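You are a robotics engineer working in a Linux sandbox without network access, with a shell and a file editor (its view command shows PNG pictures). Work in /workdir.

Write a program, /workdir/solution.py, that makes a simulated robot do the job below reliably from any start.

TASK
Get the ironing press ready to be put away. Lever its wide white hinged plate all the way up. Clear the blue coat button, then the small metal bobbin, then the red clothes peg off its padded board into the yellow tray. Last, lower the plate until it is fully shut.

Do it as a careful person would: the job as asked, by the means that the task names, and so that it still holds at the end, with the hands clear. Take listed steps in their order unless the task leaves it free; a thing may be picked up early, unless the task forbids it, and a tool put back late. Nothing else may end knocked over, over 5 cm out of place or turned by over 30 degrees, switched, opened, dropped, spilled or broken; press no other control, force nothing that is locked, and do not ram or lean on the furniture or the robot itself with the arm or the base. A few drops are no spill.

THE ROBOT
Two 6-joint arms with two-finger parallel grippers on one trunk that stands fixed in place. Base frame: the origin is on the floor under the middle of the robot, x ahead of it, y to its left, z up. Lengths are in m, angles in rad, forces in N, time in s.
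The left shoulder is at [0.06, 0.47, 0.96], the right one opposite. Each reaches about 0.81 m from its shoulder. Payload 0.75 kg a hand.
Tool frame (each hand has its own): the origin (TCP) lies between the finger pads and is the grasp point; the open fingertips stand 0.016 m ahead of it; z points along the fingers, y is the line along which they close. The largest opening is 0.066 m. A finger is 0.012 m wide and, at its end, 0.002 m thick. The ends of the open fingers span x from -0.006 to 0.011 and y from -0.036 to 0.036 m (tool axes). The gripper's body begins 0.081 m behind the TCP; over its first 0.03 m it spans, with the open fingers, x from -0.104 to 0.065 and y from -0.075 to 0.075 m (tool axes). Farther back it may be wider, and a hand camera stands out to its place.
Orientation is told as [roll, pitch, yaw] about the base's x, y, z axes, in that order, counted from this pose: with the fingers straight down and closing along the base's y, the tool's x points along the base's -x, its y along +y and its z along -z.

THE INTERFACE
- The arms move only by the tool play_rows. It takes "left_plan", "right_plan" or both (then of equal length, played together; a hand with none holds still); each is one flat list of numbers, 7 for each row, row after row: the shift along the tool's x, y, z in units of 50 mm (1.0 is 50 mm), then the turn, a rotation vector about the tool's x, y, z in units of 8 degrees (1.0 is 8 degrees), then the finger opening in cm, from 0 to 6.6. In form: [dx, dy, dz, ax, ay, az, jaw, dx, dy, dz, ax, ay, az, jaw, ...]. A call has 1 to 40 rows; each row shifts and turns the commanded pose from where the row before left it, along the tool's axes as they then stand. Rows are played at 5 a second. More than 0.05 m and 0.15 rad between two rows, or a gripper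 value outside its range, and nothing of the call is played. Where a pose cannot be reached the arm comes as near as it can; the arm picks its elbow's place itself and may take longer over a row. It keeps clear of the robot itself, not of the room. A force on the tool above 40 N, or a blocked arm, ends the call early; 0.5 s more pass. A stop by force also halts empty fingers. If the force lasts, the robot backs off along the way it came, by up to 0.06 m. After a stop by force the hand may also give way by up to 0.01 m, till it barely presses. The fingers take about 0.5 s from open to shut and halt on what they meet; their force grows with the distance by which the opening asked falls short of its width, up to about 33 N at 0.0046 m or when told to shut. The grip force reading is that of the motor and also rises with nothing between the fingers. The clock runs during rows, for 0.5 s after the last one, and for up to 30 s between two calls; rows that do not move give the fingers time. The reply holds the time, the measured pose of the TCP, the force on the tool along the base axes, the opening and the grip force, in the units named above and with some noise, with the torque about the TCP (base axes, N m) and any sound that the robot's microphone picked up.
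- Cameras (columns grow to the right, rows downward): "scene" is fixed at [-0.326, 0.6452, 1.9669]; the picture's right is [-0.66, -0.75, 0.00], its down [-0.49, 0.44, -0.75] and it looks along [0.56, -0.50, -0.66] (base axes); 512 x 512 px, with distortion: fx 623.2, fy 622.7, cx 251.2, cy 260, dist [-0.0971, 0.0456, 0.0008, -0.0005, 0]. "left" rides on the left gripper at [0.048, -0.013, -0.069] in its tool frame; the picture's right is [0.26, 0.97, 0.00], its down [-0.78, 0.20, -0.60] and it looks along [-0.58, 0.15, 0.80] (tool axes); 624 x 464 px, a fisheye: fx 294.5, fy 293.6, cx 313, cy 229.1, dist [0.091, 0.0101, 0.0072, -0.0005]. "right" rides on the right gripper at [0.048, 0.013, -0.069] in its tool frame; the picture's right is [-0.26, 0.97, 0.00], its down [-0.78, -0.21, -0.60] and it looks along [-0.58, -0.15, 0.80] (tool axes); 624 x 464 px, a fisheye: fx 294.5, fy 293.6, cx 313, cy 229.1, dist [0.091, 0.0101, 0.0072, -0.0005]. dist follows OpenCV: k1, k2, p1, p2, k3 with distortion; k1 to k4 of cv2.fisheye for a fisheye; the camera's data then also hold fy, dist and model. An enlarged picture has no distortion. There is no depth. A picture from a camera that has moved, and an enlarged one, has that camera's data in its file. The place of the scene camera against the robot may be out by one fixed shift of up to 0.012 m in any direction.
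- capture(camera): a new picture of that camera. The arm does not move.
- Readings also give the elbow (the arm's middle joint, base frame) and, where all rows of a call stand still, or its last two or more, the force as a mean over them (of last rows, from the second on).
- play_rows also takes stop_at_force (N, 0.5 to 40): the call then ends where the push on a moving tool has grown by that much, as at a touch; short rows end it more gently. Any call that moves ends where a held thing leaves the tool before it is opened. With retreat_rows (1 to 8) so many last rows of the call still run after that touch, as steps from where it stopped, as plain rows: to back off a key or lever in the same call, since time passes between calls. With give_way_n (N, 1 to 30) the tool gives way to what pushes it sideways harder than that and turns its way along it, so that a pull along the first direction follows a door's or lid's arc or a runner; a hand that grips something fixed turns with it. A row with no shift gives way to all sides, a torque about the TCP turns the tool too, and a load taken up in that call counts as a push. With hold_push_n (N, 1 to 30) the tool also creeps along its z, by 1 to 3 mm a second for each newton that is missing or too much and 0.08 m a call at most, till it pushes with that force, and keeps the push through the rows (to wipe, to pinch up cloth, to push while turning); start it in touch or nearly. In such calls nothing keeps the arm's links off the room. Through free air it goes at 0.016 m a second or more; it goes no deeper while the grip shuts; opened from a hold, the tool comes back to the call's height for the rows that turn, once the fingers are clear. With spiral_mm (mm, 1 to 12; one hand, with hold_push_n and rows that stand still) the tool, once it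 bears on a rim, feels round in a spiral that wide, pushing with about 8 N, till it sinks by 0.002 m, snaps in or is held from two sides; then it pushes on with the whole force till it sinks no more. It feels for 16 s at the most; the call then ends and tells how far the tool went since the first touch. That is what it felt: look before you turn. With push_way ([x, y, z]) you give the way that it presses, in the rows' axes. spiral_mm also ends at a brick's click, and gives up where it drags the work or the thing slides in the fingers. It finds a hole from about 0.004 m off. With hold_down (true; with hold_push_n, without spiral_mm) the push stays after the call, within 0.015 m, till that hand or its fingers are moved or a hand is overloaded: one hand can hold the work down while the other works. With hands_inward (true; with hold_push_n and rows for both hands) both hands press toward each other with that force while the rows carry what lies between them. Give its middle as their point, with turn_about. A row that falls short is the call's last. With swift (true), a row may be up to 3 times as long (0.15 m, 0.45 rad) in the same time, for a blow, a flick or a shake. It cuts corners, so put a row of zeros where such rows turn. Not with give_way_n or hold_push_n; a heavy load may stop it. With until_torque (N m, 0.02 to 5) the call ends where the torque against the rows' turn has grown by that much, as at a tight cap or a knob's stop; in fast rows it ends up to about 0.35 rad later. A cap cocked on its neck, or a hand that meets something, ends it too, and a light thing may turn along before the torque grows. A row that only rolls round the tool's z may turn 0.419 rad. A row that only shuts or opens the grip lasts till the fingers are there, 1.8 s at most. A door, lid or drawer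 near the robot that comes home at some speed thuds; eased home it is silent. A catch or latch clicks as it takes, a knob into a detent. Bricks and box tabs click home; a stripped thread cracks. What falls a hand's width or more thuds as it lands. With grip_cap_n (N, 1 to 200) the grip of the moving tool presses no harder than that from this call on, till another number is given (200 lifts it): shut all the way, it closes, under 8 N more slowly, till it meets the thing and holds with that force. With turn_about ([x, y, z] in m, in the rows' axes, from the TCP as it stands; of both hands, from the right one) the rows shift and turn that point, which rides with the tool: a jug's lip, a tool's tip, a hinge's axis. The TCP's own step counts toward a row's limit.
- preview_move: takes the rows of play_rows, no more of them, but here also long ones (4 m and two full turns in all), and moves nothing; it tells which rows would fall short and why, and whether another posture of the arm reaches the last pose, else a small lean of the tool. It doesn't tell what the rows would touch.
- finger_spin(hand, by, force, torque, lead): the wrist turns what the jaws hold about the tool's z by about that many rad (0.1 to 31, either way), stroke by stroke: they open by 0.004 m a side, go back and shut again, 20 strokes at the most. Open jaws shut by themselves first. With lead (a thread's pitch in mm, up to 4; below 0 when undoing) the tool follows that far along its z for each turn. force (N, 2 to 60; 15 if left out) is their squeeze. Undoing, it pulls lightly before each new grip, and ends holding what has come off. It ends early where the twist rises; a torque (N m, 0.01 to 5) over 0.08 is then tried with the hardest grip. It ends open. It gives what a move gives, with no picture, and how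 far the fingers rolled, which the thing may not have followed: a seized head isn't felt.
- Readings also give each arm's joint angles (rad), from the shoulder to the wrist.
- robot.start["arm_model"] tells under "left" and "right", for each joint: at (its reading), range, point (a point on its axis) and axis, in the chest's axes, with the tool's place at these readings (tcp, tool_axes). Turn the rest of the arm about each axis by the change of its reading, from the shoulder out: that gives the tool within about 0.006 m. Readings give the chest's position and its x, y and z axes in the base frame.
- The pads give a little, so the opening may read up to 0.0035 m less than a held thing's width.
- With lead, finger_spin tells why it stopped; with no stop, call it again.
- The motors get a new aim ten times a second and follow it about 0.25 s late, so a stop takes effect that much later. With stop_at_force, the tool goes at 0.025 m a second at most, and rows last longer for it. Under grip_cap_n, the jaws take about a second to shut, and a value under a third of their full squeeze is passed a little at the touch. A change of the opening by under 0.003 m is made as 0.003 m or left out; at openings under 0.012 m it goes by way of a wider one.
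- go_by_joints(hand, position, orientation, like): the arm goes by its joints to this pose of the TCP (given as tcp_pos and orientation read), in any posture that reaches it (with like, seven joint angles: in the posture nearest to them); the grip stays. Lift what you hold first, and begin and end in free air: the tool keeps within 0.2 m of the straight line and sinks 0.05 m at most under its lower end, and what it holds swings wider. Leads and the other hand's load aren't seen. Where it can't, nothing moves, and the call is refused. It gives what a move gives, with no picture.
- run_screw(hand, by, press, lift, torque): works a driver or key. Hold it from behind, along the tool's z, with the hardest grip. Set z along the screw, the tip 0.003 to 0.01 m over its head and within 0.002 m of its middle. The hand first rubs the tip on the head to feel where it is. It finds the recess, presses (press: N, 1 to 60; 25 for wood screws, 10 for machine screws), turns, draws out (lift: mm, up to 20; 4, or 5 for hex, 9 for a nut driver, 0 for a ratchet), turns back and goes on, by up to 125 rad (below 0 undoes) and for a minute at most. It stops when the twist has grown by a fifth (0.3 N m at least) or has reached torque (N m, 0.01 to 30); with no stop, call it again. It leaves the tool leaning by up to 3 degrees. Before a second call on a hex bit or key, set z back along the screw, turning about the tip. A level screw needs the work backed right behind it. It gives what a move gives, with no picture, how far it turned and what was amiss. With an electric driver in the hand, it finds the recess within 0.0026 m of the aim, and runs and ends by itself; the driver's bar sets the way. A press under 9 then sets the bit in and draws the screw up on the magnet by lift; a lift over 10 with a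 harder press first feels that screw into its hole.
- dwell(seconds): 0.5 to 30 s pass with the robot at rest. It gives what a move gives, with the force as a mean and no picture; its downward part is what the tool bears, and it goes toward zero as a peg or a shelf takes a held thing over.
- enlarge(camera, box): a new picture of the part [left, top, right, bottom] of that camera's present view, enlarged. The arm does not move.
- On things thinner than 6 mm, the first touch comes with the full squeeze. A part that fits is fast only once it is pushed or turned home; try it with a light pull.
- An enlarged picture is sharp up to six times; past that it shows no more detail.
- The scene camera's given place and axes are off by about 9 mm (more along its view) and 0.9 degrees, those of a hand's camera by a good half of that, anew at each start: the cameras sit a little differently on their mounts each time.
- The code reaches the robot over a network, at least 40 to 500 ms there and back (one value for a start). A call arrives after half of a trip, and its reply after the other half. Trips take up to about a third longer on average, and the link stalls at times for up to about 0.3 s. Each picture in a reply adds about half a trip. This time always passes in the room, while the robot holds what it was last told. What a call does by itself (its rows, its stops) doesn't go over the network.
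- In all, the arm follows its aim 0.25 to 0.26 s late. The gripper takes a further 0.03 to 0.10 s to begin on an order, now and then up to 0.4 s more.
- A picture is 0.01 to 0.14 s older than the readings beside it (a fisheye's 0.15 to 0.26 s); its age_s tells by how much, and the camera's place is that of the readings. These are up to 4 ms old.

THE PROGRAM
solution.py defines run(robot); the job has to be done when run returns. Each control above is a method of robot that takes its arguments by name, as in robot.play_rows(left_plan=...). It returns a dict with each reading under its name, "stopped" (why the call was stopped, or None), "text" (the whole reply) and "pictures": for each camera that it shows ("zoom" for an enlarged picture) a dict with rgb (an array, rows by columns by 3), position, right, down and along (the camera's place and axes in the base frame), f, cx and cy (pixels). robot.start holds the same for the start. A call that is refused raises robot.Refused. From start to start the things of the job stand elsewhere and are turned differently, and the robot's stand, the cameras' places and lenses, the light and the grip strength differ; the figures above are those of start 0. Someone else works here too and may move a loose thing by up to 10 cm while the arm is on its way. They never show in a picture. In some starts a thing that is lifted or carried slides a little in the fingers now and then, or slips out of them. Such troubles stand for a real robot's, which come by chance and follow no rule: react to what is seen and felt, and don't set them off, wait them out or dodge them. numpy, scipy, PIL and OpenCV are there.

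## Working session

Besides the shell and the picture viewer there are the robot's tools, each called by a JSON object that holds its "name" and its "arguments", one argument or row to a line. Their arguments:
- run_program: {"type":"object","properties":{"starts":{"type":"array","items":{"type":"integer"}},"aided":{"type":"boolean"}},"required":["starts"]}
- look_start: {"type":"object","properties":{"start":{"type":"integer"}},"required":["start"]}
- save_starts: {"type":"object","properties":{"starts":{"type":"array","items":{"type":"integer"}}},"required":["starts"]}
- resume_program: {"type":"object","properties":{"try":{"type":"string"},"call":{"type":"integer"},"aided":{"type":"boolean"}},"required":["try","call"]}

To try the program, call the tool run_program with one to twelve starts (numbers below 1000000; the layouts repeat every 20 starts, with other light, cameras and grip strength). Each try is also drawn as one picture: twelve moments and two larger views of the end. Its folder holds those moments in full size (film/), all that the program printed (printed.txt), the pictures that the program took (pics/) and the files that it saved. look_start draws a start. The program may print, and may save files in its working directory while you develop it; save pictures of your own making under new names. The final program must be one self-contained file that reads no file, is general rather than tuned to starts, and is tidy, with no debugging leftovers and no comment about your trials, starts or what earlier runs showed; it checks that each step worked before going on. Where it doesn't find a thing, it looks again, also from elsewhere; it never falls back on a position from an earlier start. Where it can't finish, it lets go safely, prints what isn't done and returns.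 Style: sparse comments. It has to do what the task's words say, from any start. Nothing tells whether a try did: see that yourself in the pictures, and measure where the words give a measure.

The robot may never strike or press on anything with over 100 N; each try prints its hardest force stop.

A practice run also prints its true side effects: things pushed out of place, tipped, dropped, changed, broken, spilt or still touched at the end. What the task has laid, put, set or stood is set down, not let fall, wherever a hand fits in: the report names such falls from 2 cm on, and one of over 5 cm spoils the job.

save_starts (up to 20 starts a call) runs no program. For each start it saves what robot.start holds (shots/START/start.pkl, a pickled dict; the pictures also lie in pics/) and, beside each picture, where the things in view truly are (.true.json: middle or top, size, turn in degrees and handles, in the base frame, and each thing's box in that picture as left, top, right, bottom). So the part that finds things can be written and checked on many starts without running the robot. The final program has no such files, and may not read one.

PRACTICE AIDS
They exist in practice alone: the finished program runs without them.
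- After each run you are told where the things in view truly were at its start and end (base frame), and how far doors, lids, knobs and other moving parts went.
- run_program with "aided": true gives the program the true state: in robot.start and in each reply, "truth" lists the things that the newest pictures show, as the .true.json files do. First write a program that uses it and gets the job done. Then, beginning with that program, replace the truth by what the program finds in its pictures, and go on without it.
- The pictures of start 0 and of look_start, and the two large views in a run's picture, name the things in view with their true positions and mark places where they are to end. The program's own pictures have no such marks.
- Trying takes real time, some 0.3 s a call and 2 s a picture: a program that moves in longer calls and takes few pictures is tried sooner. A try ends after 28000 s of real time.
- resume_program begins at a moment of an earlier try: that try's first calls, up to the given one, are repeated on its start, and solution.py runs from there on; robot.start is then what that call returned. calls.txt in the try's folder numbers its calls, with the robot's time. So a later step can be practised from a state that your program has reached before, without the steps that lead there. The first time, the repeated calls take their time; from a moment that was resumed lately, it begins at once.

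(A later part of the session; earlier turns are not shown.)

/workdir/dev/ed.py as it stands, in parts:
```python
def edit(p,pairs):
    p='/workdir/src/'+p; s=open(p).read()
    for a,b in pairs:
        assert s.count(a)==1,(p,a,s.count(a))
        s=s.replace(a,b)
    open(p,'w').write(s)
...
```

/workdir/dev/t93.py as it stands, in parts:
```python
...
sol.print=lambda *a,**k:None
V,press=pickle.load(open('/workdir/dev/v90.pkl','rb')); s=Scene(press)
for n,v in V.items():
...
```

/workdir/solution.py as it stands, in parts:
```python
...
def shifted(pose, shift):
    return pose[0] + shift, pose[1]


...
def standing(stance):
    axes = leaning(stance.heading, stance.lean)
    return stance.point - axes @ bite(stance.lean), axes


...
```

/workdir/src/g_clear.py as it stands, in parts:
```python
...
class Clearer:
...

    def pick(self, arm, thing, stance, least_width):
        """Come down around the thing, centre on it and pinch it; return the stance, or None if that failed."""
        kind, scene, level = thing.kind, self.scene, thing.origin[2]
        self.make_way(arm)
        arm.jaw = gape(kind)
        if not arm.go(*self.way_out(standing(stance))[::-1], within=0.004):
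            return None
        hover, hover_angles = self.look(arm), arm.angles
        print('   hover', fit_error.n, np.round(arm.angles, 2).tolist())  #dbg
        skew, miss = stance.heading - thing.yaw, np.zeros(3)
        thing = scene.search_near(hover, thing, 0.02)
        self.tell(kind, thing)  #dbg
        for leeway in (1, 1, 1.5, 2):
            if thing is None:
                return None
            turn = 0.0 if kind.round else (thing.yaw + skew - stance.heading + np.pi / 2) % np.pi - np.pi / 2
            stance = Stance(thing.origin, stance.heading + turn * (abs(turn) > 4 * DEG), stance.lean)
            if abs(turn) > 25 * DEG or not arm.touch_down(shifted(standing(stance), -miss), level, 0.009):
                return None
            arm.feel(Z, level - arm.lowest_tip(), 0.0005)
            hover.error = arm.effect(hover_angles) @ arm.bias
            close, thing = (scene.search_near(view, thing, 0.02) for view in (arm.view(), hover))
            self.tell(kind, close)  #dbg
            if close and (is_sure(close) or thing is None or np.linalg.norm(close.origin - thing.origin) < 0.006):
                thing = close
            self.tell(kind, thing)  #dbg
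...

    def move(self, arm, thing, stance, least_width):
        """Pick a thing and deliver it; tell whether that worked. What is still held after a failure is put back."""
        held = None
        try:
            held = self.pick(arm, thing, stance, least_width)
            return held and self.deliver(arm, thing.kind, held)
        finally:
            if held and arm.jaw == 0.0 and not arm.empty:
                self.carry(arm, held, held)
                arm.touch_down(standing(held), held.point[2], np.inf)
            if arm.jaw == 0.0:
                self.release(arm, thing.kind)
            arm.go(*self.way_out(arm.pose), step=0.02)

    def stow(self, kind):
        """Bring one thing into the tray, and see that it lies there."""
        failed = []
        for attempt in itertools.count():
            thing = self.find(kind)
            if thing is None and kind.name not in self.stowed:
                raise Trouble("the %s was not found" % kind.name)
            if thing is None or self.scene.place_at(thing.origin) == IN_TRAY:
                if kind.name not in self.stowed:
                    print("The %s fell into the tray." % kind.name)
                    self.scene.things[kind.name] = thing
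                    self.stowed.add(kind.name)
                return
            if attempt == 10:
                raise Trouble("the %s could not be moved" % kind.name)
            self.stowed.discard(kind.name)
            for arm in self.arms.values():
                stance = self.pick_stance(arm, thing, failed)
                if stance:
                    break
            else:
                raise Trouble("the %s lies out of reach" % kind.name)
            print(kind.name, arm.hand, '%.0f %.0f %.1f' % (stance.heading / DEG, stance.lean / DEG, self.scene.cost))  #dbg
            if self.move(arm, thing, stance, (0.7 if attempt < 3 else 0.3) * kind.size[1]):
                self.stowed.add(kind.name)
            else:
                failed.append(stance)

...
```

```bash
cd /workdir; cat > /tmp/e3.py <<'E'
import sys; sys.path.insert(0,'/workdir/dev')
from ed import edit
edit('g_clear.py',[
('''    def pick(self, arm, thing, stance, least_width):
        """Come down around the thing, centre on it and pinch it; return the stance, or None if that failed."""
        kind, scene, level = thing.kind, self.scene, thing.origin[2]
''','''    def pick(self, arm, thing, stance, attempt):
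        """Come down around the thing, centre on it and pinch it; return the stance, or None if that failed.

        An early touch may be on the thing, but if it keeps coming, it tells the surface's true height.
        """
        kind, scene, level = thing.kind, self.scene, thing.origin[2]
        early, least_width = 0.009 + 0.003 * attempt, (0.7 if attempt < 3 else 0.3) * kind.size[1]
'''),
("shifted(standing(stance), -miss), level, 0.009)","shifted(standing(stance), -miss), level, early)"),
("    def move(self, arm, thing, stance, least_width):","    def move(self, arm, thing, stance, attempt):"),
("self.pick(arm, thing, stance, least_width)","self.pick(arm, thing, stance, attempt)"),
("self.move(arm, thing, stance, (0.7 if attempt < 3 else 0.3) * kind.size[1])","self.move(arm, thing, stance, attempt)")])
E
python /tmp/e3.py; bash dev/build.sh dev; python dev/smoke.py 047_start90 2>&1 | tail -2; python dev/smoke.py 044_start87 2>&1 | tail -2
bash dev/build.sh; python dev/lint.py; diff dev/solution_045.py solution.py; cp solution.py dev/solution_049.py; rm -rf dev/src_049; cp -r src dev/src_049
```

```text
reached 183 of 184 calls 183 | Done: the button, the bobbin and the peg are in the tray, and the press is shut.
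reached 144 of 145 calls 144 | Done: the button, the bobbin and the peg are in the tray, and the press is shut.
unused ['run']
double blanks [] lines 1475
long []
dbg []
23c23,24
< TABLE_Z = -0.085
---
> TABLE_Z, BASE_FRONT, DIAL_FRONT = -0.085, -0.09, -0.11
> BOARD_LOW, BOARD_HIGH = np.array([-BOARD_X, -BOARD_Y, -BOARD_THICK]), np.array([BOARD_X, BOARD_Y, 0.0])
85a87,94
> def crosses_box(a, b, low, high):
>     """Which of the straight ways from a to b pass through a box."""
>     along = np.where(abs(b - a) < 1e-9, 1e-9, b - a)
>     low, high = (low - a) / along, (high - a) / along
>     enter, leave = np.minimum(low, high).max(-1), np.maximum(low, high).min(-1)
>     return (enter < leave) & (enter < 1) & (leave > 0)
> 
> 
309,312c318
<     along = np.where(abs(b - a) < 1e-9, 1e-9, b - a)
<     low, high = (PLATE_LOW - 0.008 - a) / along, (PLATE_HIGH + 0.008 - a) / along
<     enter, leave = np.minimum(low, high).max(-1), np.maximum(low, high).min(-1)
<     return (enter < leave) & (enter < 1) & (leave > 0)
---
>     return crosses_box(a, b, PLATE_LOW - 0.008, PLATE_HIGH + 0.008)
526a533,536
> def is_sure(thing):
>     return thing.score > thing.kind.least_score + 0.18
> 
> 
860c870,871
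<             return (TABLE_FRONT < local[..., 0]) & (local[..., 0] < -BOARD_X + margin) & (beyond > 0.005)
---
>             inside = (TABLE_FRONT < local[..., 0]) & (local[..., 0] < BASE_FRONT + margin) & (beyond > 0.005)
>             return inside & ~crosses_box(self.press.to_local(eye), local, BOARD_LOW - 0.005, BOARD_HIGH)
867a879
>         """Under the board's edge, where shadows can pass for a thing, only a sure match counts."""
873c885,887
<         return locate(view, kind, centre, reach, self.surface(place), self.lookalikes(kind))
---
>         thing = locate(view, kind, centre, reach, self.surface(place), self.lookalikes(kind))
>         shaded = thing and place == TABLE and self.press.to_local(thing.origin)[0] > -BOARD_X - 0.01
>         return None if shaded and not is_sure(thing) else thing
925c939,942
<             gaps.append(box_distance(local, [-BOARD_X, -BOARD_Y, TABLE_Z], [BOARD_X, BOARD_Y, 0]))
---
>             front = DIAL_FRONT if floor == TABLE else -BOARD_X
>             gaps.append(box_distance(local, [front, -BOARD_Y, TABLE_Z], BOARD_HIGH))
>         if floor == TABLE:
>             gaps.append(box_distance(local, BOARD_LOW, BOARD_HIGH) - 0.008)
937a955,959
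>     def edge_room(self, pose):
>         """How far the fingers and the hand stay from the board, when they reach down before it."""
>         points = pose[0] + np.vstack([finger_points(OPEN), HAND_BODY]) @ pose[1].T
>         return box_distance(self.press.to_local(points), BOARD_LOW, BOARD_HIGH).min()
> 
1153,1156d1174
< def is_sure(thing):
<     return thing.score > thing.kind.least_score + 0.18
< 
< 
1255c1273
<         return x < -BOARD_X and z < 0
---
>         return z < (0 if x < -BOARD_X else -BOARD_THICK)
1270a1289,1290
>             while self.scene.edge_room(hover) < min(self.scene.edge_room(pose), 0.008):
>                 hover = shifted(hover, -0.005 * self.press.axes[:, 0])
1276,1277c1296,1300
<     def pick(self, arm, thing, stance, least_width):
<         """Come down around the thing, centre on it and pinch it; return the stance, or None if that failed."""
---
>     def pick(self, arm, thing, stance, attempt):
>         """Come down around the thing, centre on it and pinch it; return the stance, or None if that failed.
> 
>         An early touch may be on the thing, but if it keeps coming, it tells the surface's true height.
>         """
1278a1302
>         early, least_width = 0.009 + 0.003 * attempt, (0.7 if attempt < 3 else 0.3) * kind.size[1]
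1291c1315
<             if abs(turn) > 25 * DEG or not arm.touch_down(shifted(standing(stance), -miss), level, 0.009):
---
>             if abs(turn) > 25 * DEG or not arm.touch_down(shifted(standing(stance), -miss), level, early):
1367c1391
<     def move(self, arm, thing, stance, least_width):
---
>     def move(self, arm, thing, stance, attempt):
1371c1395
<             held = self.pick(arm, thing, stance, least_width)
---
>             held = self.pick(arm, thing, stance, attempt)
1403c1427
<             if self.move(arm, thing, stance, (0.7 if attempt < 3 else 0.3) * kind.size[1]):
---
>             if self.move(arm, thing, stance, attempt):
```

{"name": "run_program", "arguments": {
  "starts": [100,101,102,103,104,105,106,107,108,109,110,111]
}}

```text
start 100: the program ran to its end; ended at 226 s after 138 calls; force stops 1, the hardest at 40 N; side effects: none; picture: runs/049_start100/film.png
truly, at the start (base frame, m): ironing press plate middle [0.59, 0.01, 0.998], turned to 25.0 degrees (shut 0.0, open 60.0); coat button middle [0.52, 0.03, 0.887], turned 90.0 degrees; battery tray middle [0.368, 0.245, 0.811], turned 89.0 degrees; empty bobbin middle [0.51, 0.11, 0.891], turned 90.0 degrees; clothes peg middle [0.495, 0.2, 0.89], turned 90.0 degrees; sewing machine stitch dial middle [0.548, 0.58, 1.0], turned to 0.0 degrees (shut 0.0, open 180.0); sewing machine handwheel middle [0.62, 0.518, 1.02], turned to 0.0 degrees (shut 0.0, open 360.0); red thread spool middle [0.64, 0.58, 1.106], turned 90.0 degrees; sewing machine run switch middle [0.547, 0.58, 0.905], turned to -0.0 degrees (shut 0.0, open 50.0); bobbin winder spindle middle [0.63, 0.7, 1.083], turned to 0.0 degrees (shut 0.0, open 360.0)
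truly, at the end (base frame, m): ironing press plate middle [0.586, 0.01, 0.921], turned to -0.0 degrees (shut 0.0, open 60.0); coat button middle [0.388, 0.274, 0.806], turned 99.0 degrees; battery tray middle [0.369, 0.247, 0.811], turned 89.0 degrees; empty bobbin middle [0.39, 0.215, 0.81], turned 75.0 degrees; clothes peg middle [0.371, 0.247, 0.809], turned 175.0 degrees
truly, parts that move: ironing press plate turns from 0 (shut) to 60 (open) degrees: 25 at the start, -0 to 60 on the way, -0 at the end; sewing machine stitch dial turns from 0 (shut) to 180 (open) degrees: 0 at the start, 0 to 0 on the way, 0 at the end; sewing machine handwheel turns from 0 (shut) to 360 (open) degrees: 0 at the start, 0 to 0 on the way, 0 at the end; sewing machine run switch turns from 0 (shut) to 50 (open) degrees: -0 at the start, -0 to -0 on the way, -0 at the end; bobbin winder spindle turns from 0 (shut) to 360 (open) degrees: 0 at the start, 0 to 0 on the way, 0 at the end; ironing press heating shoe turns from -2 (shut) to 2 (open) degrees: 0.7 at the start, 0 to 1.2 on the way, 0 at the end; right sewing drawer slides from 0 (shut) to 320 (open) mm: 0 at the start, 0 to 0 on the way, 0 at the end; ironing press heat dial turns from 0 (shut) to 180 (open) degrees: 0 at the start, 0 to 0 on the way, 0 at the end
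Done: the button, the bobbin and the peg are in the tray, and the press is shut.

start 101: the program ran to its end; ended at 274 s after 164 calls; force stops 2, the hardest at 40 N; side effects: none; picture: runs/049_start101/film.png
truly, at the start (base frame, m): ironing press plate middle [0.54, -0.04, 0.998], turned to 25.0 degrees (shut 0.0, open 60.0); coat button middle [0.47, -0.02, 0.887], turned 90.0 degrees; battery tray middle [0.326, 0.094, 0.811], turned -91.0 degrees; empty bobbin middle [0.46, 0.06, 0.891], turned 90.0 degrees; clothes peg middle [0.445, 0.15, 0.89], turned 90.0 degrees; sewing machine stitch dial middle [0.498, 0.53, 1.0], turned to 0.0 degrees (shut 0.0, open 180.0); red thread spool middle [0.59, 0.53, 1.106], turned 90.0 degrees; sewing machine handwheel middle [0.57, 0.468, 1.02], turned to 0.0 degrees (shut 0.0, open 360.0); sewing machine run switch middle [0.497, 0.53, 0.905], turned to -0.0 degrees (shut 0.0, open 50.0); bobbin winder spindle middle [0.58, 0.65, 1.083], turned to 0.0 degrees (shut 0.0, open 360.0); sewing machine winder switch middle [0.57, 0.71, 1.093], turned to -0.0 degrees (shut 0.0, open 50.0); sewing machine middle [0.545, 0.71, 0.97], turned -90.0 degrees
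truly, at the end (base frame, m): ironing press plate middle [0.536, -0.04, 0.921], turned to -0.0 degrees (shut 0.0, open 60.0); coat button middle [0.349, 0.065, 0.806], turned 69.0 degrees; battery tray middle [0.328, 0.098, 0.811], turned -91.0 degrees; empty bobbin middle [0.351, 0.124, 0.81], turned 127.0 degrees; clothes peg middle [0.32, 0.104, 0.809], turned 92.0 degrees; ironing press heat dial middle [0.427, 0.09, 0.834], turned to 0.0 degrees (shut 0.0, open 180.0); sewing machine handwheel middle [0.57, 0.468, 1.02], turned to 0.0 degrees (shut 0.0, open 360.0)
truly, parts that move: ironing press plate turns from 0 (shut) to 60 (open) degrees: 25 at the start, -0 to 60 on the way, -0 at the end; sewing machine stitch dial turns from 0 (shut) to 180 (open) degrees: 0 at the start, 0 to 0 on the way, 0 at the end; sewing machine handwheel turns from 0 (shut) to 360 (open) degrees: 0 at the start, 0 to 0 on the way, 0 at the end; sewing machine run switch turns from 0 (shut) to 50 (open) degrees: -0 at the start, -0 to -0 on the way, -0 at the end; bobbin winder spindle turns from 0 (shut) to 360 (open) degrees: 0 at the start, 0 to 0 on the way, 0 at the end; sewing machine winder switch turns from 0 (shut) to 50 (open) degrees: -0 at the start, -0 to -0 on the way, -0 at the end; ironing press heat dial turns from 0 (shut) to 180 (open) degrees: 0 at the start, 0 to 0 on the way, 0 at the end; ironing press heating shoe turns from -2 (shut) to 2 (open) degrees: 0.7 at the start, 0 to 1.2 on the way, 0 at the end
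Done: the button, the bobbin and the peg are in the tray, and the press is shut.

start 102: the program ran to its end; ended at 287 s after 161 calls; force stops 1, the hardest at 40 N; side effects: none; picture: runs/049_start102/film.png
truly, at the start (base frame, m): ironing press plate middle [0.59, -0.09, 0.998], turned to 25.0 degrees (shut 0.0, open 60.0); coat button middle [0.52, -0.07, 0.887], turned 90.0 degrees; battery tray middle [0.371, 0.149, 0.811], turned -84.0 degrees; empty bobbin middle [0.51, 0.01, 0.891], turned 90.0 degrees; clothes peg middle [0.495, 0.1, 0.89], turned 90.0 degrees; sewing machine stitch dial middle [0.548, 0.48, 1.0], turned to 0.0 degrees (shut 0.0, open 180.0); red thread spool middle [0.64, 0.48, 1.106], turned 90.0 degrees; sewing machine handwheel middle [0.62, 0.418, 1.02], turned to 0.0 degrees (shut 0.0, open 360.0); sewing machine run switch middle [0.547, 0.48, 0.905], turned to -0.0 degrees (shut 0.0, open 50.0); bobbin winder spindle middle [0.63, 0.6, 1.083], turned to 0.0 degrees (shut 0.0, open 360.0); sewing machine winder switch middle [0.62, 0.66, 1.093], turned to -0.0 degrees (shut 0.0, open 50.0); sewing machine middle [0.595, 0.66, 0.97], turned -90.0 degrees
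truly, at the end (base frame, m): ironing press plate middle [0.586, -0.09, 0.921], turned to -0.0 degrees (shut 0.0, open 60.0); coat button middle [0.397, 0.126, 0.806], turned 103.0 degrees; battery tray middle [0.371, 0.158, 0.811], turned -83.0 degrees; empty bobbin middle [0.393, 0.185, 0.81], turned 103.0 degrees; clothes peg middle [0.371, 0.154, 0.809], turned 91.0 degrees
truly, parts that move: ironing press plate turns from 0 (shut) to 60 (open) degrees: 25 at the start, -0 to 60 on the way, -0 at the end; sewing machine stitch dial turns from 0 (shut) to 180 (open) degrees: 0 at the start, 0 to 0 on the way, 0 at the end; sewing machine handwheel turns from 0 (shut) to 360 (open) degrees: 0 at the start, 0 to 0 on the way, 0 at the end; sewing machine run switch turns from 0 (shut) to 50 (open) degrees: -0 at the start, -0 to -0 on the way, -0 at the end; bobbin winder spindle turns from 0 (shut) to 360 (open) degrees: 0 at the start, 0 to 0 on the way, 0 at the end; sewing machine winder switch turns from 0 (shut) to 50 (open) degrees: -0 at the start, -0 to -0 on the way, -0 at the end; ironing press heating shoe turns from -2 (shut) to 2 (open) degrees: 0.7 at the start, 0 to 1.2 on the way, 0 at the end; ironing press heat dial turns from 0 (shut) to 180 (open) degrees: 0 at the start, 0 to 0 on the way, 0 at the end
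Done: the button, the bobbin and the peg are in the tray, and the press is shut.

start 103: the program ran to its end; ended at 249 s after 150 calls; force stops 0; side effects: none; picture: runs/049_start103/film.png
truly, at the start (base frame, m): ironing press plate middle [0.59, -0.04, 0.998], turned to 25.0 degrees (shut 0.0, open 60.0); coat button middle [0.52, -0.02, 0.887], turned 90.0 degrees; battery tray middle [0.369, 0.118, 0.811], turned -87.0 degrees; empty bobbin middle [0.51, 0.06, 0.891], turned 90.0 degrees; clothes peg middle [0.495, 0.15, 0.89], turned 90.0 degrees; sewing machine stitch dial middle [0.548, 0.53, 1.0], turned to 0.0 degrees (shut 0.0, open 180.0); red thread spool middle [0.64, 0.53, 1.106], turned 90.0 degrees; sewing machine handwheel middle [0.62, 0.468, 1.02], turned to 0.0 degrees (shut 0.0, open 360.0); sewing machine run switch middle [0.547, 0.53, 0.905], turned to -0.0 degrees (shut 0.0, open 50.0); bobbin winder spindle middle [0.63, 0.65, 1.083], turned to 0.0 degrees (shut 0.0, open 360.0); sewing machine winder switch middle [0.62, 0.71, 1.093], turned to -0.0 degrees (shut 0.0, open 50.0); sewing machine middle [0.595, 0.71, 0.97], turned -90.0 degrees
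truly, at the end (base frame, m): ironing press plate middle [0.586, -0.04, 0.921], turned to -0.0 degrees (shut 0.0, open 60.0); coat button middle [0.395, 0.095, 0.806], turned 98.0 degrees; battery tray middle [0.368, 0.125, 0.811], turned -87.0 degrees; empty bobbin middle [0.388, 0.149, 0.81], turned 113.0 degrees; clothes peg middle [0.361, 0.127, 0.809], turned 99.0 degrees
truly, parts that move: ironing press plate turns from 0 (shut) to 60 (open) degrees: 25 at the start, -0 to 60 on the way, -0 at the end; sewing machine stitch dial turns from 0 (shut) to 180 (open) degrees: 0 at the start, 0 to 0 on the way, 0 at the end; sewing machine handwheel turns from 0 (shut) to 360 (open) degrees: 0 at the start, 0 to 0 on the way, 0 at the end; sewing machine run switch turns from 0 (shut) to 50 (open) degrees: -0 at the start, -0 to -0 on the way, -0 at the end; bobbin winder spindle turns from 0 (shut) to 360 (open) degrees: 0 at the start, 0 to 0 on the way, 0 at the end; sewing machine winder switch turns from 0 (shut) to 50 (open) degrees: -0 at the start, -0 to -0 on the way, -0 at the end; ironing press heat dial turns from 0 (shut) to 180 (open) degrees: 0 at the start, 0 to 0 on the way, 0 at the end; ironing press heating shoe turns from -2 (shut) to 2 (open) degrees: 0.7 at the start, 0 to 1.2 on the way, 0 at the end
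Done: the button, the bobbin and the peg are in the tray, and the press is shut.

start 104: the program ran to its end; ended at 281 s after 143 calls; force stops 0; side effects: none; picture: runs/049_start104/film.png
truly, at the start (base frame, m): ironing press plate middle [0.59, -0.04, 0.998], turned to 25.0 degrees (shut 0.0, open 60.0); coat button middle [0.52, -0.02, 0.887], turned 90.0 degrees; battery tray middle [0.374, 0.195, 0.811], turned -87.0 degrees; empty bobbin middle [0.51, 0.06, 0.891], turned 90.0 degrees; clothes peg middle [0.495, 0.15, 0.89], turned 90.0 degrees; sewing machine stitch dial middle [0.548, 0.53, 1.0], turned to 0.0 degrees (shut 0.0, open 180.0); sewing machine handwheel middle [0.62, 0.468, 1.02], turned to 0.0 degrees (shut 0.0, open 360.0); red thread spool middle [0.64, 0.53, 1.106], turned 90.0 degrees; sewing machine run switch middle [0.547, 0.53, 0.905], turned to -0.0 degrees (shut 0.0, open 50.0); bobbin winder spindle middle [0.63, 0.65, 1.083], turned to 0.0 degrees (shut 0.0, open 360.0); sewing machine middle [0.595, 0.71, 0.97], turned -90.0 degrees
truly, at the end (base frame, m): ironing press plate middle [0.586, -0.04, 0.921], turned to -0.0 degrees (shut 0.0, open 60.0); coat button middle [0.391, 0.168, 0.806], turned 93.0 degrees; battery tray middle [0.37, 0.194, 0.811], turned -87.0 degrees; empty bobbin middle [0.388, 0.225, 0.81], turned 105.0 degrees; clothes peg middle [0.363, 0.207, 0.809], turned 92.0 degrees; ironing press heat dial middle [0.477, 0.09, 0.834], turned to 0.0 degrees (shut 0.0, open 180.0)
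truly, parts that move: ironing press plate turns from 0 (shut) to 60 (open) degrees: 25 at the start, -0 to 60 on the way, -0 at the end; sewing machine stitch dial turns from 0 (shut) to 180 (open) degrees: 0 at the start, 0 to 0 on the way, 0 at the end; sewing machine handwheel turns from 0 (shut) to 360 (open) degrees: 0 at the start, 0 to 0 on the way, 0 at the end; sewing machine run switch turns from 0 (shut) to 50 (open) degrees: -0 at the start, -0 to -0 on the way, -0 at the end; bobbin winder spindle turns from 0 (shut) to 360 (open) degrees: 0 at the start, 0 to 0 on the way, 0 at the end; ironing press heat dial turns from 0 (shut) to 180 (open) degrees: 0 at the start, 0 to 0 on the way, 0 at the end; ironing press heating shoe turns from -2 (shut) to 2 (open) degrees: 0.7 at the start, -0 to 1.2 on the way, -0 at the end; right sewing drawer slides from 0 (shut) to 320 (open) mm: 0 at the start, 0 to 0 on the way, 0 at the end
Done: the button, the bobbin and the peg are in the tray, and the press is shut.

start 105: the program ran to its end; ended at 281 s after 162 calls; force stops 1, the hardest at 40 N; side effects: none; picture: runs/049_start105/film.png
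truly, at the start (base frame, m): ironing press plate middle [0.59, -0.09, 0.998], turned to 25.0 degrees (shut 0.0, open 60.0); coat button middle [0.52, -0.07, 0.887], turned 90.0 degrees; battery tray middle [0.374, 0.211, 0.811], turned -88.0 degrees; empty bobbin middle [0.51, 0.01, 0.891], turned 90.0 degrees; clothes peg middle [0.495, 0.1, 0.89], turned 90.0 degrees; sewing machine stitch dial middle [0.548, 0.48, 1.0], turned to 0.0 degrees (shut 0.0, open 180.0); red thread spool middle [0.64, 0.48, 1.106], turned 90.0 degrees; sewing machine handwheel middle [0.62, 0.418, 1.02], turned to 0.0 degrees (shut 0.0, open 360.0); sewing machine run switch middle [0.547, 0.48, 0.905], turned to -0.0 degrees (shut 0.0, open 50.0); bobbin winder spindle middle [0.63, 0.6, 1.083], turned to 0.0 degrees (shut 0.0, open 360.0); sewing machine winder switch middle [0.62, 0.66, 1.093], turned to -0.0 degrees (shut 0.0, open 50.0); sewing machine middle [0.595, 0.66, 0.97], turned -90.0 degrees
truly, at the end (base frame, m): ironing press plate middle [0.586, -0.09, 0.921], turned to -0.0 degrees (shut 0.0, open 60.0); coat button middle [0.402, 0.243, 0.806], turned 176.0 degrees; battery tray middle [0.384, 0.212, 0.811], turned -88.0 degrees; empty bobbin middle [0.403, 0.179, 0.81], turned 98.0 degrees; clothes peg middle [0.377, 0.222, 0.809], turned 97.0 degrees
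truly, parts that move: ironing press plate turns from 0 (shut) to 60 (open) degrees: 25 at the start, -0 to 60 on the way, -0 at the end; sewing machine stitch dial turns from 0 (shut) to 180 (open) degrees: 0 at the start, 0 to 0 on the way, 0 at the end; sewing machine handwheel turns from 0 (shut) to 360 (open) degrees: 0 at the start, 0 to 0 on the way, 0 at the end; sewing machine run switch turns from 0 (shut) to 50 (open) degrees: -0 at the start, -0 to -0 on the way, -0 at the end; bobbin winder spindle turns from 0 (shut) to 360 (open) degrees: 0 at the start, 0 to 0 on the way, 0 at the end; sewing machine winder switch turns from 0 (shut) to 50 (open) degrees: -0 at the start, -0 to -0 on the way, -0 at the end; ironing press heating shoe turns from -2 (shut) to 2 (open) degrees: 0.7 at the start, -0 to 1.2 on the way, -0 at the end; ironing press heat dial turns from 0 (shut) to 180 (open) degrees: 0 at the start, 0 to 0 on the way, 0 at the end
Done: the button, the bobbin and the peg are in the tray, and the press is shut.

start 106: the program ran to its end; ended at 260 s after 153 calls; force stops 1, the hardest at 40 N; side effects: none; picture: runs/049_start106/film.png
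truly, at the start (base frame, m): ironing press plate middle [0.59, -0.09, 0.998], turned to 25.0 degrees (shut 0.0, open 60.0); coat button middle [0.52, -0.07, 0.887], turned 90.0 degrees; battery tray middle [0.369, 0.109, 0.811], turned -91.0 degrees; empty bobbin middle [0.51, 0.01, 0.891], turned 90.0 degrees; clothes peg middle [0.495, 0.1, 0.89], turned 90.0 degrees; sewing machine stitch dial middle [0.548, 0.48, 1.0], turned to 0.0 degrees (shut 0.0, open 180.0); red thread spool middle [0.64, 0.48, 1.106], turned 90.0 degrees; sewing machine handwheel middle [0.62, 0.418, 1.02], turned to 0.0 degrees (shut 0.0, open 360.0); sewing machine run switch middle [0.547, 0.48, 0.905], turned to -0.0 degrees (shut 0.0, open 50.0); bobbin winder spindle middle [0.63, 0.6, 1.083], turned to 0.0 degrees (shut 0.0, open 360.0); sewing machine winder switch middle [0.62, 0.66, 1.093], turned to -0.0 degrees (shut 0.0, open 50.0); sewing machine middle [0.595, 0.66, 0.97], turned -90.0 degrees
truly, at the end (base frame, m): ironing press plate middle [0.586, -0.09, 0.921], turned to -0.0 degrees (shut 0.0, open 60.0); coat button middle [0.39, 0.091, 0.806], turned 88.0 degrees; battery tray middle [0.375, 0.12, 0.811], turned -91.0 degrees; empty bobbin middle [0.391, 0.147, 0.81], turned 131.0 degrees; clothes peg middle [0.357, 0.122, 0.809], turned 86.0 degrees; sewing machine stitch dial middle [0.548, 0.48, 1.0], turned to 0.0 degrees (shut 0.0, open 180.0)
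truly, parts that move: ironing press plate turns from 0 (shut) to 60 (open) degrees: 25 at the start, -0 to 60 on the way, -0 at the end; sewing machine stitch dial turns from 0 (shut) to 180 (open) degrees: 0 at the start, 0 to 0 on the way, 0 at the end; sewing machine handwheel turns from 0 (shut) to 360 (open) degrees: 0 at the start, 0 to 0 on the way, 0 at the end; sewing machine run switch turns from 0 (shut) to 50 (open) degrees: -0 at the start, -0 to -0 on the way, -0 at the end; bobbin winder spindle turns from 0 (shut) to 360 (open) degrees: 0 at the start, 0 to 0 on the way, 0 at the end; sewing machine winder switch turns from 0 (shut) to 50 (open) degrees: -0 at the start, -0 to -0 on the way, -0 at the end; ironing press heating shoe turns from -2 (shut) to 2 (open) degrees: 0.7 at the start, -0 to 1.2 on the way, -0 at the end; ironing press heat dial turns from 0 (shut) to 180 (open) degrees: 0 at the start, 0 to 0 on the way, 0 at the end
Done: the button, the bobbin and the peg are in the tray, and the press is shut.

start 107: the program ran to its end; ended at 258 s after 151 calls; force stops 0; side effects: none; picture: runs/049_start107/film.png
truly, at the start (base frame, m): ironing press plate middle [0.54, 0.01, 0.998], turned to 25.0 degrees (shut 0.0, open 60.0); coat button middle [0.47, 0.03, 0.887], turned 90.0 degrees; battery tray middle [0.318, 0.179, 0.811], turned 91.0 degrees; empty bobbin middle [0.46, 0.11, 0.891], turned 90.0 degrees; clothes peg middle [0.445, 0.2, 0.89], turned 90.0 degrees; sewing machine stitch dial middle [0.498, 0.58, 1.0], turned to 0.0 degrees (shut 0.0, open 180.0); sewing machine handwheel middle [0.57, 0.518, 1.02], turned to 0.0 degrees (shut 0.0, open 360.0); red thread spool middle [0.59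, 0.58, 1.106], turned 90.0 degrees; sewing machine run switch middle [0.497, 0.58, 0.905], turned to -0.0 degrees (shut 0.0, open 50.0); sewing machine middle [0.545, 0.76, 0.97], turned -90.0 degrees
truly, at the end (base frame, m): ironing press plate middle [0.536, 0.01, 0.921], turned to -0.0 degrees (shut 0.0, open 60.0); coat button middle [0.342, 0.146, 0.806], turned 91.0 degrees; battery tray middle [0.316, 0.175, 0.811], turned 91.0 degrees; empty bobbin middle [0.339, 0.203, 0.81], turned 98.0 degrees; clothes peg middle [0.31, 0.178, 0.809], turned 91.0 degrees; ironing press heat dial middle [0.427, 0.14, 0.834], turned to 0.0 degrees (shut 0.0, open 180.0)
truly, parts that move: ironing press plate turns from 0 (shut) to 60 (open) degrees: 25 at the start, -0 to 60 on the way, -0 at the end; sewing machine stitch dial turns from 0 (shut) to 180 (open) degrees: 0 at the start, 0 to 0 on the way, 0 at the end; sewing machine handwheel turns from 0 (shut) to 360 (open) degrees: 0 at the start, 0 to 0 on the way, 0 at the end; sewing machine run switch turns from 0 (shut) to 50 (open) degrees: -0 at the start, -0 to -0 on the way, -0 at the end; ironing press heating shoe turns from -2 (shut) to 2 (open) degrees: 0.7 at the start, 0 to 1.2 on the way, 0 at the end; ironing press heat dial turns from 0 (shut) to 180 (open) degrees: 0 at the start, 0 to 0 on the way, 0 at the end; right sewing drawer slides from 0 (shut) to 320 (open) mm: 0 at the start, 0 to 0 on the way, 0 at the end
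Done: the button, the bobbin and the peg are in the tray, and the press is shut.

start 108: the program ran to its end; ended at 290 s after 152 calls; force stops 0; side effects: none; picture: runs/049_start108/film.png
truly, at the start (base frame, m): ironing press plate middle [0.59, -0.04, 0.998], turned to 25.0 degrees (shut 0.0, open 60.0); coat button middle [0.52, -0.02, 0.887], turned 90.0 degrees; battery tray middle [0.376, 0.127, 0.811], turned 91.0 degrees; empty bobbin middle [0.51, 0.06, 0.891], turned 90.0 degrees; clothes peg middle [0.495, 0.15, 0.89], turned 90.0 degrees; sewing machine stitch dial middle [0.548, 0.53, 1.0], turned to 0.0 degrees (shut 0.0, open 180.0); sewing machine handwheel middle [0.62, 0.468, 1.02], turned to 0.0 degrees (shut 0.0, open 360.0); red thread spool middle [0.64, 0.53, 1.106], turned 90.0 degrees; sewing machine run switch middle [0.547, 0.53, 0.905], turned to -0.0 degrees (shut 0.0, open 50.0); bobbin winder spindle middle [0.63, 0.65, 1.083], turned to 0.0 degrees (shut 0.0, open 360.0); sewing machine winder switch middle [0.62, 0.71, 1.093], turned to -0.0 degrees (shut 0.0, open 50.0); sewing machine middle [0.595, 0.71, 0.97], turned -90.0 degrees
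truly, at the end (base frame, m): ironing press plate middle [0.586, -0.04, 0.921], turned to -0.0 degrees (shut 0.0, open 60.0); coat button middle [0.398, 0.097, 0.806], turned 86.0 degrees; battery tray middle [0.38, 0.133, 0.811], turned 91.0 degrees; empty bobbin middle [0.402, 0.16, 0.81], turned 114.0 degrees; clothes peg middle [0.375, 0.134, 0.809], turned 88.0 degrees
truly, parts that move: ironing press plate turns from 0 (shut) to 60 (open) degrees: 25 at the start, -0 to 60 on the way, -0 at the end; sewing machine stitch dial turns from 0 (shut) to 180 (open) degrees: 0 at the start, 0 to 0 on the way, 0 at the end; sewing machine handwheel turns from 0 (shut) to 360 (open) degrees: 0 at the start, 0 to 0 on the way, 0 at the end; sewing machine run switch turns from 0 (shut) to 50 (open) degrees: -0 at the start, -0 to -0 on the way, -0 at the end; bobbin winder spindle turns from 0 (shut) to 360 (open) degrees: 0 at the start, 0 to 0 on the way, 0 at the end; sewing machine winder switch turns from 0 (shut) to 50 (open) degrees: -0 at the start, -0 to -0 on the way, -0 at the end; ironing press heat dial turns from 0 (shut) to 180 (open) degrees: 0 at the start, 0 to 0 on the way, 0 at the end; ironing press heating shoe turns from -2 (shut) to 2 (open) degrees: 0.7 at the start, 0 to 1.2 on the way, 0 at the end
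Done: the button, the bobbin and the peg are in the tray, and the press is shut.

start 109: the program ran to its end; ended at 292 s after 162 calls; force stops 0; side effects: none; picture: runs/049_start109/film.png
truly, at the start (base frame, m): ironing press plate middle [0.59, -0.04, 0.998], turned to 25.0 degrees (shut 0.0, open 60.0); coat button middle [0.52, -0.02, 0.887], turned 90.0 degrees; battery tray middle [0.371, 0.161, 0.811], turned -88.0 degrees; empty bobbin middle [0.51, 0.06, 0.891], turned 90.0 degrees; clothes peg middle [0.495, 0.15, 0.89], turned 90.0 degrees; sewing machine stitch dial middle [0.548, 0.53, 1.0], turned to 0.0 degrees (shut 0.0, open 180.0); sewing machine handwheel middle [0.62, 0.468, 1.02], turned to 0.0 degrees (shut 0.0, open 360.0); red thread spool middle [0.64, 0.53, 1.106], turned 90.0 degrees; sewing machine run switch middle [0.547, 0.53, 0.905], turned to -0.0 degrees (shut 0.0, open 50.0); bobbin winder spindle middle [0.63, 0.65, 1.083], turned to 0.0 degrees (shut 0.0, open 360.0); sewing machine winder switch middle [0.62, 0.71, 1.093], turned to -0.0 degrees (shut 0.0, open 50.0); sewing machine middle [0.595, 0.71, 0.97], turned -90.0 degrees
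truly, at the end (base frame, m): ironing press plate middle [0.586, -0.04, 0.921], turned to -0.0 degrees (shut 0.0, open 60.0); coat button middle [0.391, 0.135, 0.806], turned 120.0 degrees; battery tray middle [0.371, 0.158, 0.811], turned -88.0 degrees; empty bobbin middle [0.393, 0.188, 0.81], turned 118.0 degrees; clothes peg middle [0.367, 0.163, 0.809], turned 89.0 degrees
truly, parts that move: ironing press plate turns from 0 (shut) to 60 (open) degrees: 25 at the start, -0 to 60 on the way, -0 at the end; sewing machine stitch dial turns from 0 (shut) to 180 (open) degrees: 0 at the start, 0 to 0 on the way, 0 at the end; sewing machine handwheel turns from 0 (shut) to 360 (open) degrees: 0 at the start, 0 to 0 on the way, 0 at the end; sewing machine run switch turns from 0 (shut) to 50 (open) degrees: -0 at the start, -0 to -0 on the way, -0 at the end; bobbin winder spindle turns from 0 (shut) to 360 (open) degrees: 0 at the start, 0 to 0 on the way, 0 at the end; sewing machine winder switch turns from 0 (shut) to 50 (open) degrees: -0 at the start, -0 to -0 on the way, -0 at the end; ironing press heat dial turns from 0 (shut) to 180 (open) degrees: 0 at the start, 0 to 0 on the way, 0 at the end; ironing press heating shoe turns from -2 (shut) to 2 (open) degrees: 0.7 at the start, 0 to 1.2 on the way, 0 at the end
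Done: the button, the bobbin and the peg are in the tray, and the press is shut.

start 110: the program ran to its end; ended at 297 s after 146 calls; force stops 0; side effects: none; picture: runs/049_start110/film.png
truly, at the start (base frame, m): ironing press plate middle [0.59, 0.01, 0.998], turned to 25.0 degrees (shut 0.0, open 60.0); battery tray middle [0.39, 0.21, 0.811], turned 90.0 degrees; empty bobbin middle [0.51, 0.11, 0.891], turned 90.0 degrees; clothes peg middle [0.495, 0.2, 0.89], turned 90.0 degrees; sewing machine stitch dial middle [0.548, 0.58, 1.0], turned to 0.0 degrees (shut 0.0, open 180.0); sewing machine handwheel middle [0.62, 0.518, 1.02], turned to 0.0 degrees (shut 0.0, open 360.0); red thread spool middle [0.64, 0.58, 1.106], turned 90.0 degrees; sewing machine run switch middle [0.547, 0.58, 0.905], turned to -0.0 degrees (shut 0.0, open 50.0); bobbin winder spindle middle [0.63, 0.7, 1.083], turned to 0.0 degrees (shut 0.0, open 360.0); sewing machine winder switch middle [0.62, 0.76, 1.093], turned to -0.0 degrees (shut 0.0, open 50.0)
truly, at the end (base frame, m): ironing press plate middle [0.586, 0.01, 0.921], turned to -0.0 degrees (shut 0.0, open 60.0); coat button middle [0.403, 0.238, 0.806], turned 140.0 degrees; battery tray middle [0.388, 0.212, 0.811], turned 90.0 degrees; empty bobbin middle [0.41, 0.192, 0.81], turned 117.0 degrees; clothes peg middle [0.378, 0.203, 0.809], turned 111.0 degrees
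truly, parts that move: ironing press plate turns from 0 (shut) to 60 (open) degrees: 25 at the start, -0 to 60 on the way, -0 at the end; sewing machine stitch dial turns from 0 (shut) to 180 (open) degrees: 0 at the start, 0 to 0 on the way, 0 at the end; sewing machine handwheel turns from 0 (shut) to 360 (open) degrees: 0 at the start, 0 to 0 on the way, 0 at the end; sewing machine run switch turns from 0 (shut) to 50 (open) degrees: -0 at the start, -0 to -0 on the way, -0 at the end; bobbin winder spindle turns from 0 (shut) to 360 (open) degrees: 0 at the start, 0 to 0 on the way, 0 at the end; sewing machine winder switch turns from 0 (shut) to 50 (open) degrees: -0 at the start, -0 to -0 on the way, -0 at the end; ironing press heating shoe turns from -2 (shut) to 2 (open) degrees: 0.7 at the start, 0 to 1.2 on the way, 0 at the end; right sewing drawer slides from 0 (shut) to 320 (open) mm: 0 at the start, 0 to 0 on the way, 0 at the end
Done: the button, the bobbin and the peg are in the tray, and the press is shut.

start 111: the program ran to its end; ended at 243 s after 151 calls; force stops 0; side effects: none; picture: runs/049_start111/film.png
truly, at the start (base frame, m): ironing press plate middle [0.54, -0.09, 0.998], turned to 25.0 degrees (shut 0.0, open 60.0); coat button middle [0.47, -0.07, 0.887], turned 90.0 degrees; battery tray middle [0.34, 0.11, 0.811], turned 90.0 degrees; empty bobbin middle [0.46, 0.01, 0.891], turned 90.0 degrees; clothes peg middle [0.445, 0.1, 0.89], turned 90.0 degrees; sewing machine stitch dial middle [0.498, 0.48, 1.0], turned to 0.0 degrees (shut 0.0, open 180.0); red thread spool middle [0.59, 0.48, 1.106], turned 90.0 degrees; sewing machine handwheel middle [0.57, 0.418, 1.02], turned to 0.0 degrees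 (shut 0.0, open 360.0); bobbin winder spindle middle [0.58, 0.6, 1.083], turned to 0.0 degrees (shut 0.0, open 360.0); sewing machine run switch middle [0.497, 0.48, 0.905], turned to -0.0 degrees (shut 0.0, open 50.0); sewing machine winder switch middle [0.57, 0.66, 1.093], turned to -0.0 degrees (shut 0.0, open 50.0); sewing machine middle [0.545, 0.66, 0.97], turned -90.0 degrees; sewing machine needle bar middle [0.558, 0.745, 0.956], slid to 0.0001 (shut 0.0, open 0.042)
truly, at the end (base frame, m): ironing press plate middle [0.536, -0.09, 0.921], turned to -0.0 degrees (shut 0.0, open 60.0); coat button middle [0.359, 0.089, 0.806], turned 119.0 degrees; battery tray middle [0.341, 0.115, 0.811], turned 90.0 degrees; empty bobbin middle [0.359, 0.141, 0.81], turned 133.0 degrees; clothes peg middle [0.347, 0.114, 0.809], turned 178.0 degrees; sewing machine stitch dial middle [0.498, 0.48, 1.0], turned to 0.0 degrees (shut 0.0, open 180.0); sewing machine handwheel middle [0.57, 0.418, 1.02], turned to 0.0 degrees (shut 0.0, open 360.0)
truly, parts that move: ironing press plate turns from 0 (shut) to 60 (open) degrees: 25 at the start, -0 to 60 on the way, -0 at the end; sewing machine stitch dial turns from 0 (shut) to 180 (open) degrees: 0 at the start, 0 to 0 on the way, 0 at the end; sewing machine handwheel turns from 0 (shut) to 360 (open) degrees: 0 at the start, 0 to 0 on the way, 0 at the end; bobbin winder spindle turns from 0 (shut) to 360 (open) degrees: 0 at the start, 0 to 0 on the way, 0 at the end; sewing machine run switch turns from 0 (shut) to 50 (open) degrees: -0 at the start, -0 to -0 on the way, -0 at the end; sewing machine winder switch turns from 0 (shut) to 50 (open) degrees: -0 at the start, -0 to -0 on the way, -0 at the end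; sewing machine needle bar slides from 0 (shut) to 42 (open) mm: 0.1 at the start, 0.1 to 0.1 on the way, 0.1 at the end; ironing press heating shoe turns from -2 (shut) to 2 (open) degrees: 0.7 at the start, 0 to 1.2 on the way, 0 at the end
Done: the button, the bobbin and the peg are in the tray, and the press is shut.
```

```bash
cd /workdir
cmp solution.py runs/049_start111/solution.py && echo "solution.py is the file that ran"; grep -n "open(\|pickle\|truth\|import " solution.py; cat runs/049_start*/printed.txt | sort | uniq -c
for s in 100 101 102 105 106; do echo "== $s: $(wc -l < runs/049_start$s/calls.txt) calls"; grep -iv "s play_rows$\|s capture$" runs/049_start$s/calls.txt | cut -c1-160; done; ls runs/049_start100/film
python - <<'E'
import cv2,glob,numpy as np
ims=[]
for s in range(100,112):
    f=sorted(glob.glob('runs/049_start%d/pics/*_left.png'%s))[-4:]
    im=cv2.imread(f[0]); im=cv2.resize(im,(468,348),interpolation=cv2.INTER_AREA); cv2.putText(im,'%d %s'%(s,f[0].split('/')[-1][:3]),(6,22),0,0.7,(0,0,255),2); ims.append(im)
cv2.imwrite('pics/v.png',np.vstack([np.hstack(ims[i:i+4]) for i in range(0,12,4)]))
E
```

```text
solution.py is the file that ran
2:import itertools
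3:from collections import namedtuple
4:from copy import copy
6:import cv2
7:import numpy as np
8:from scipy.optimize import least_squares
9:from scipy.spatial.transform import Rotation
1124:    def open(self):
1464:        lever.open()
     12 Done: the button, the bobbin and the peg are in the tray, and the press is shut.
== 100: 138 calls
== 101: 164 calls
== 102: 161 calls
== 105: 162 calls
== 106: 153 calls
00_0s.png
01_18s.png
02_30s.png
03_47s.png
04_68s.png
05_89s.png
06_99s.png
07_123s.png
08_145s.png
09_178s.png
10_203s.png
11_226s.png
```

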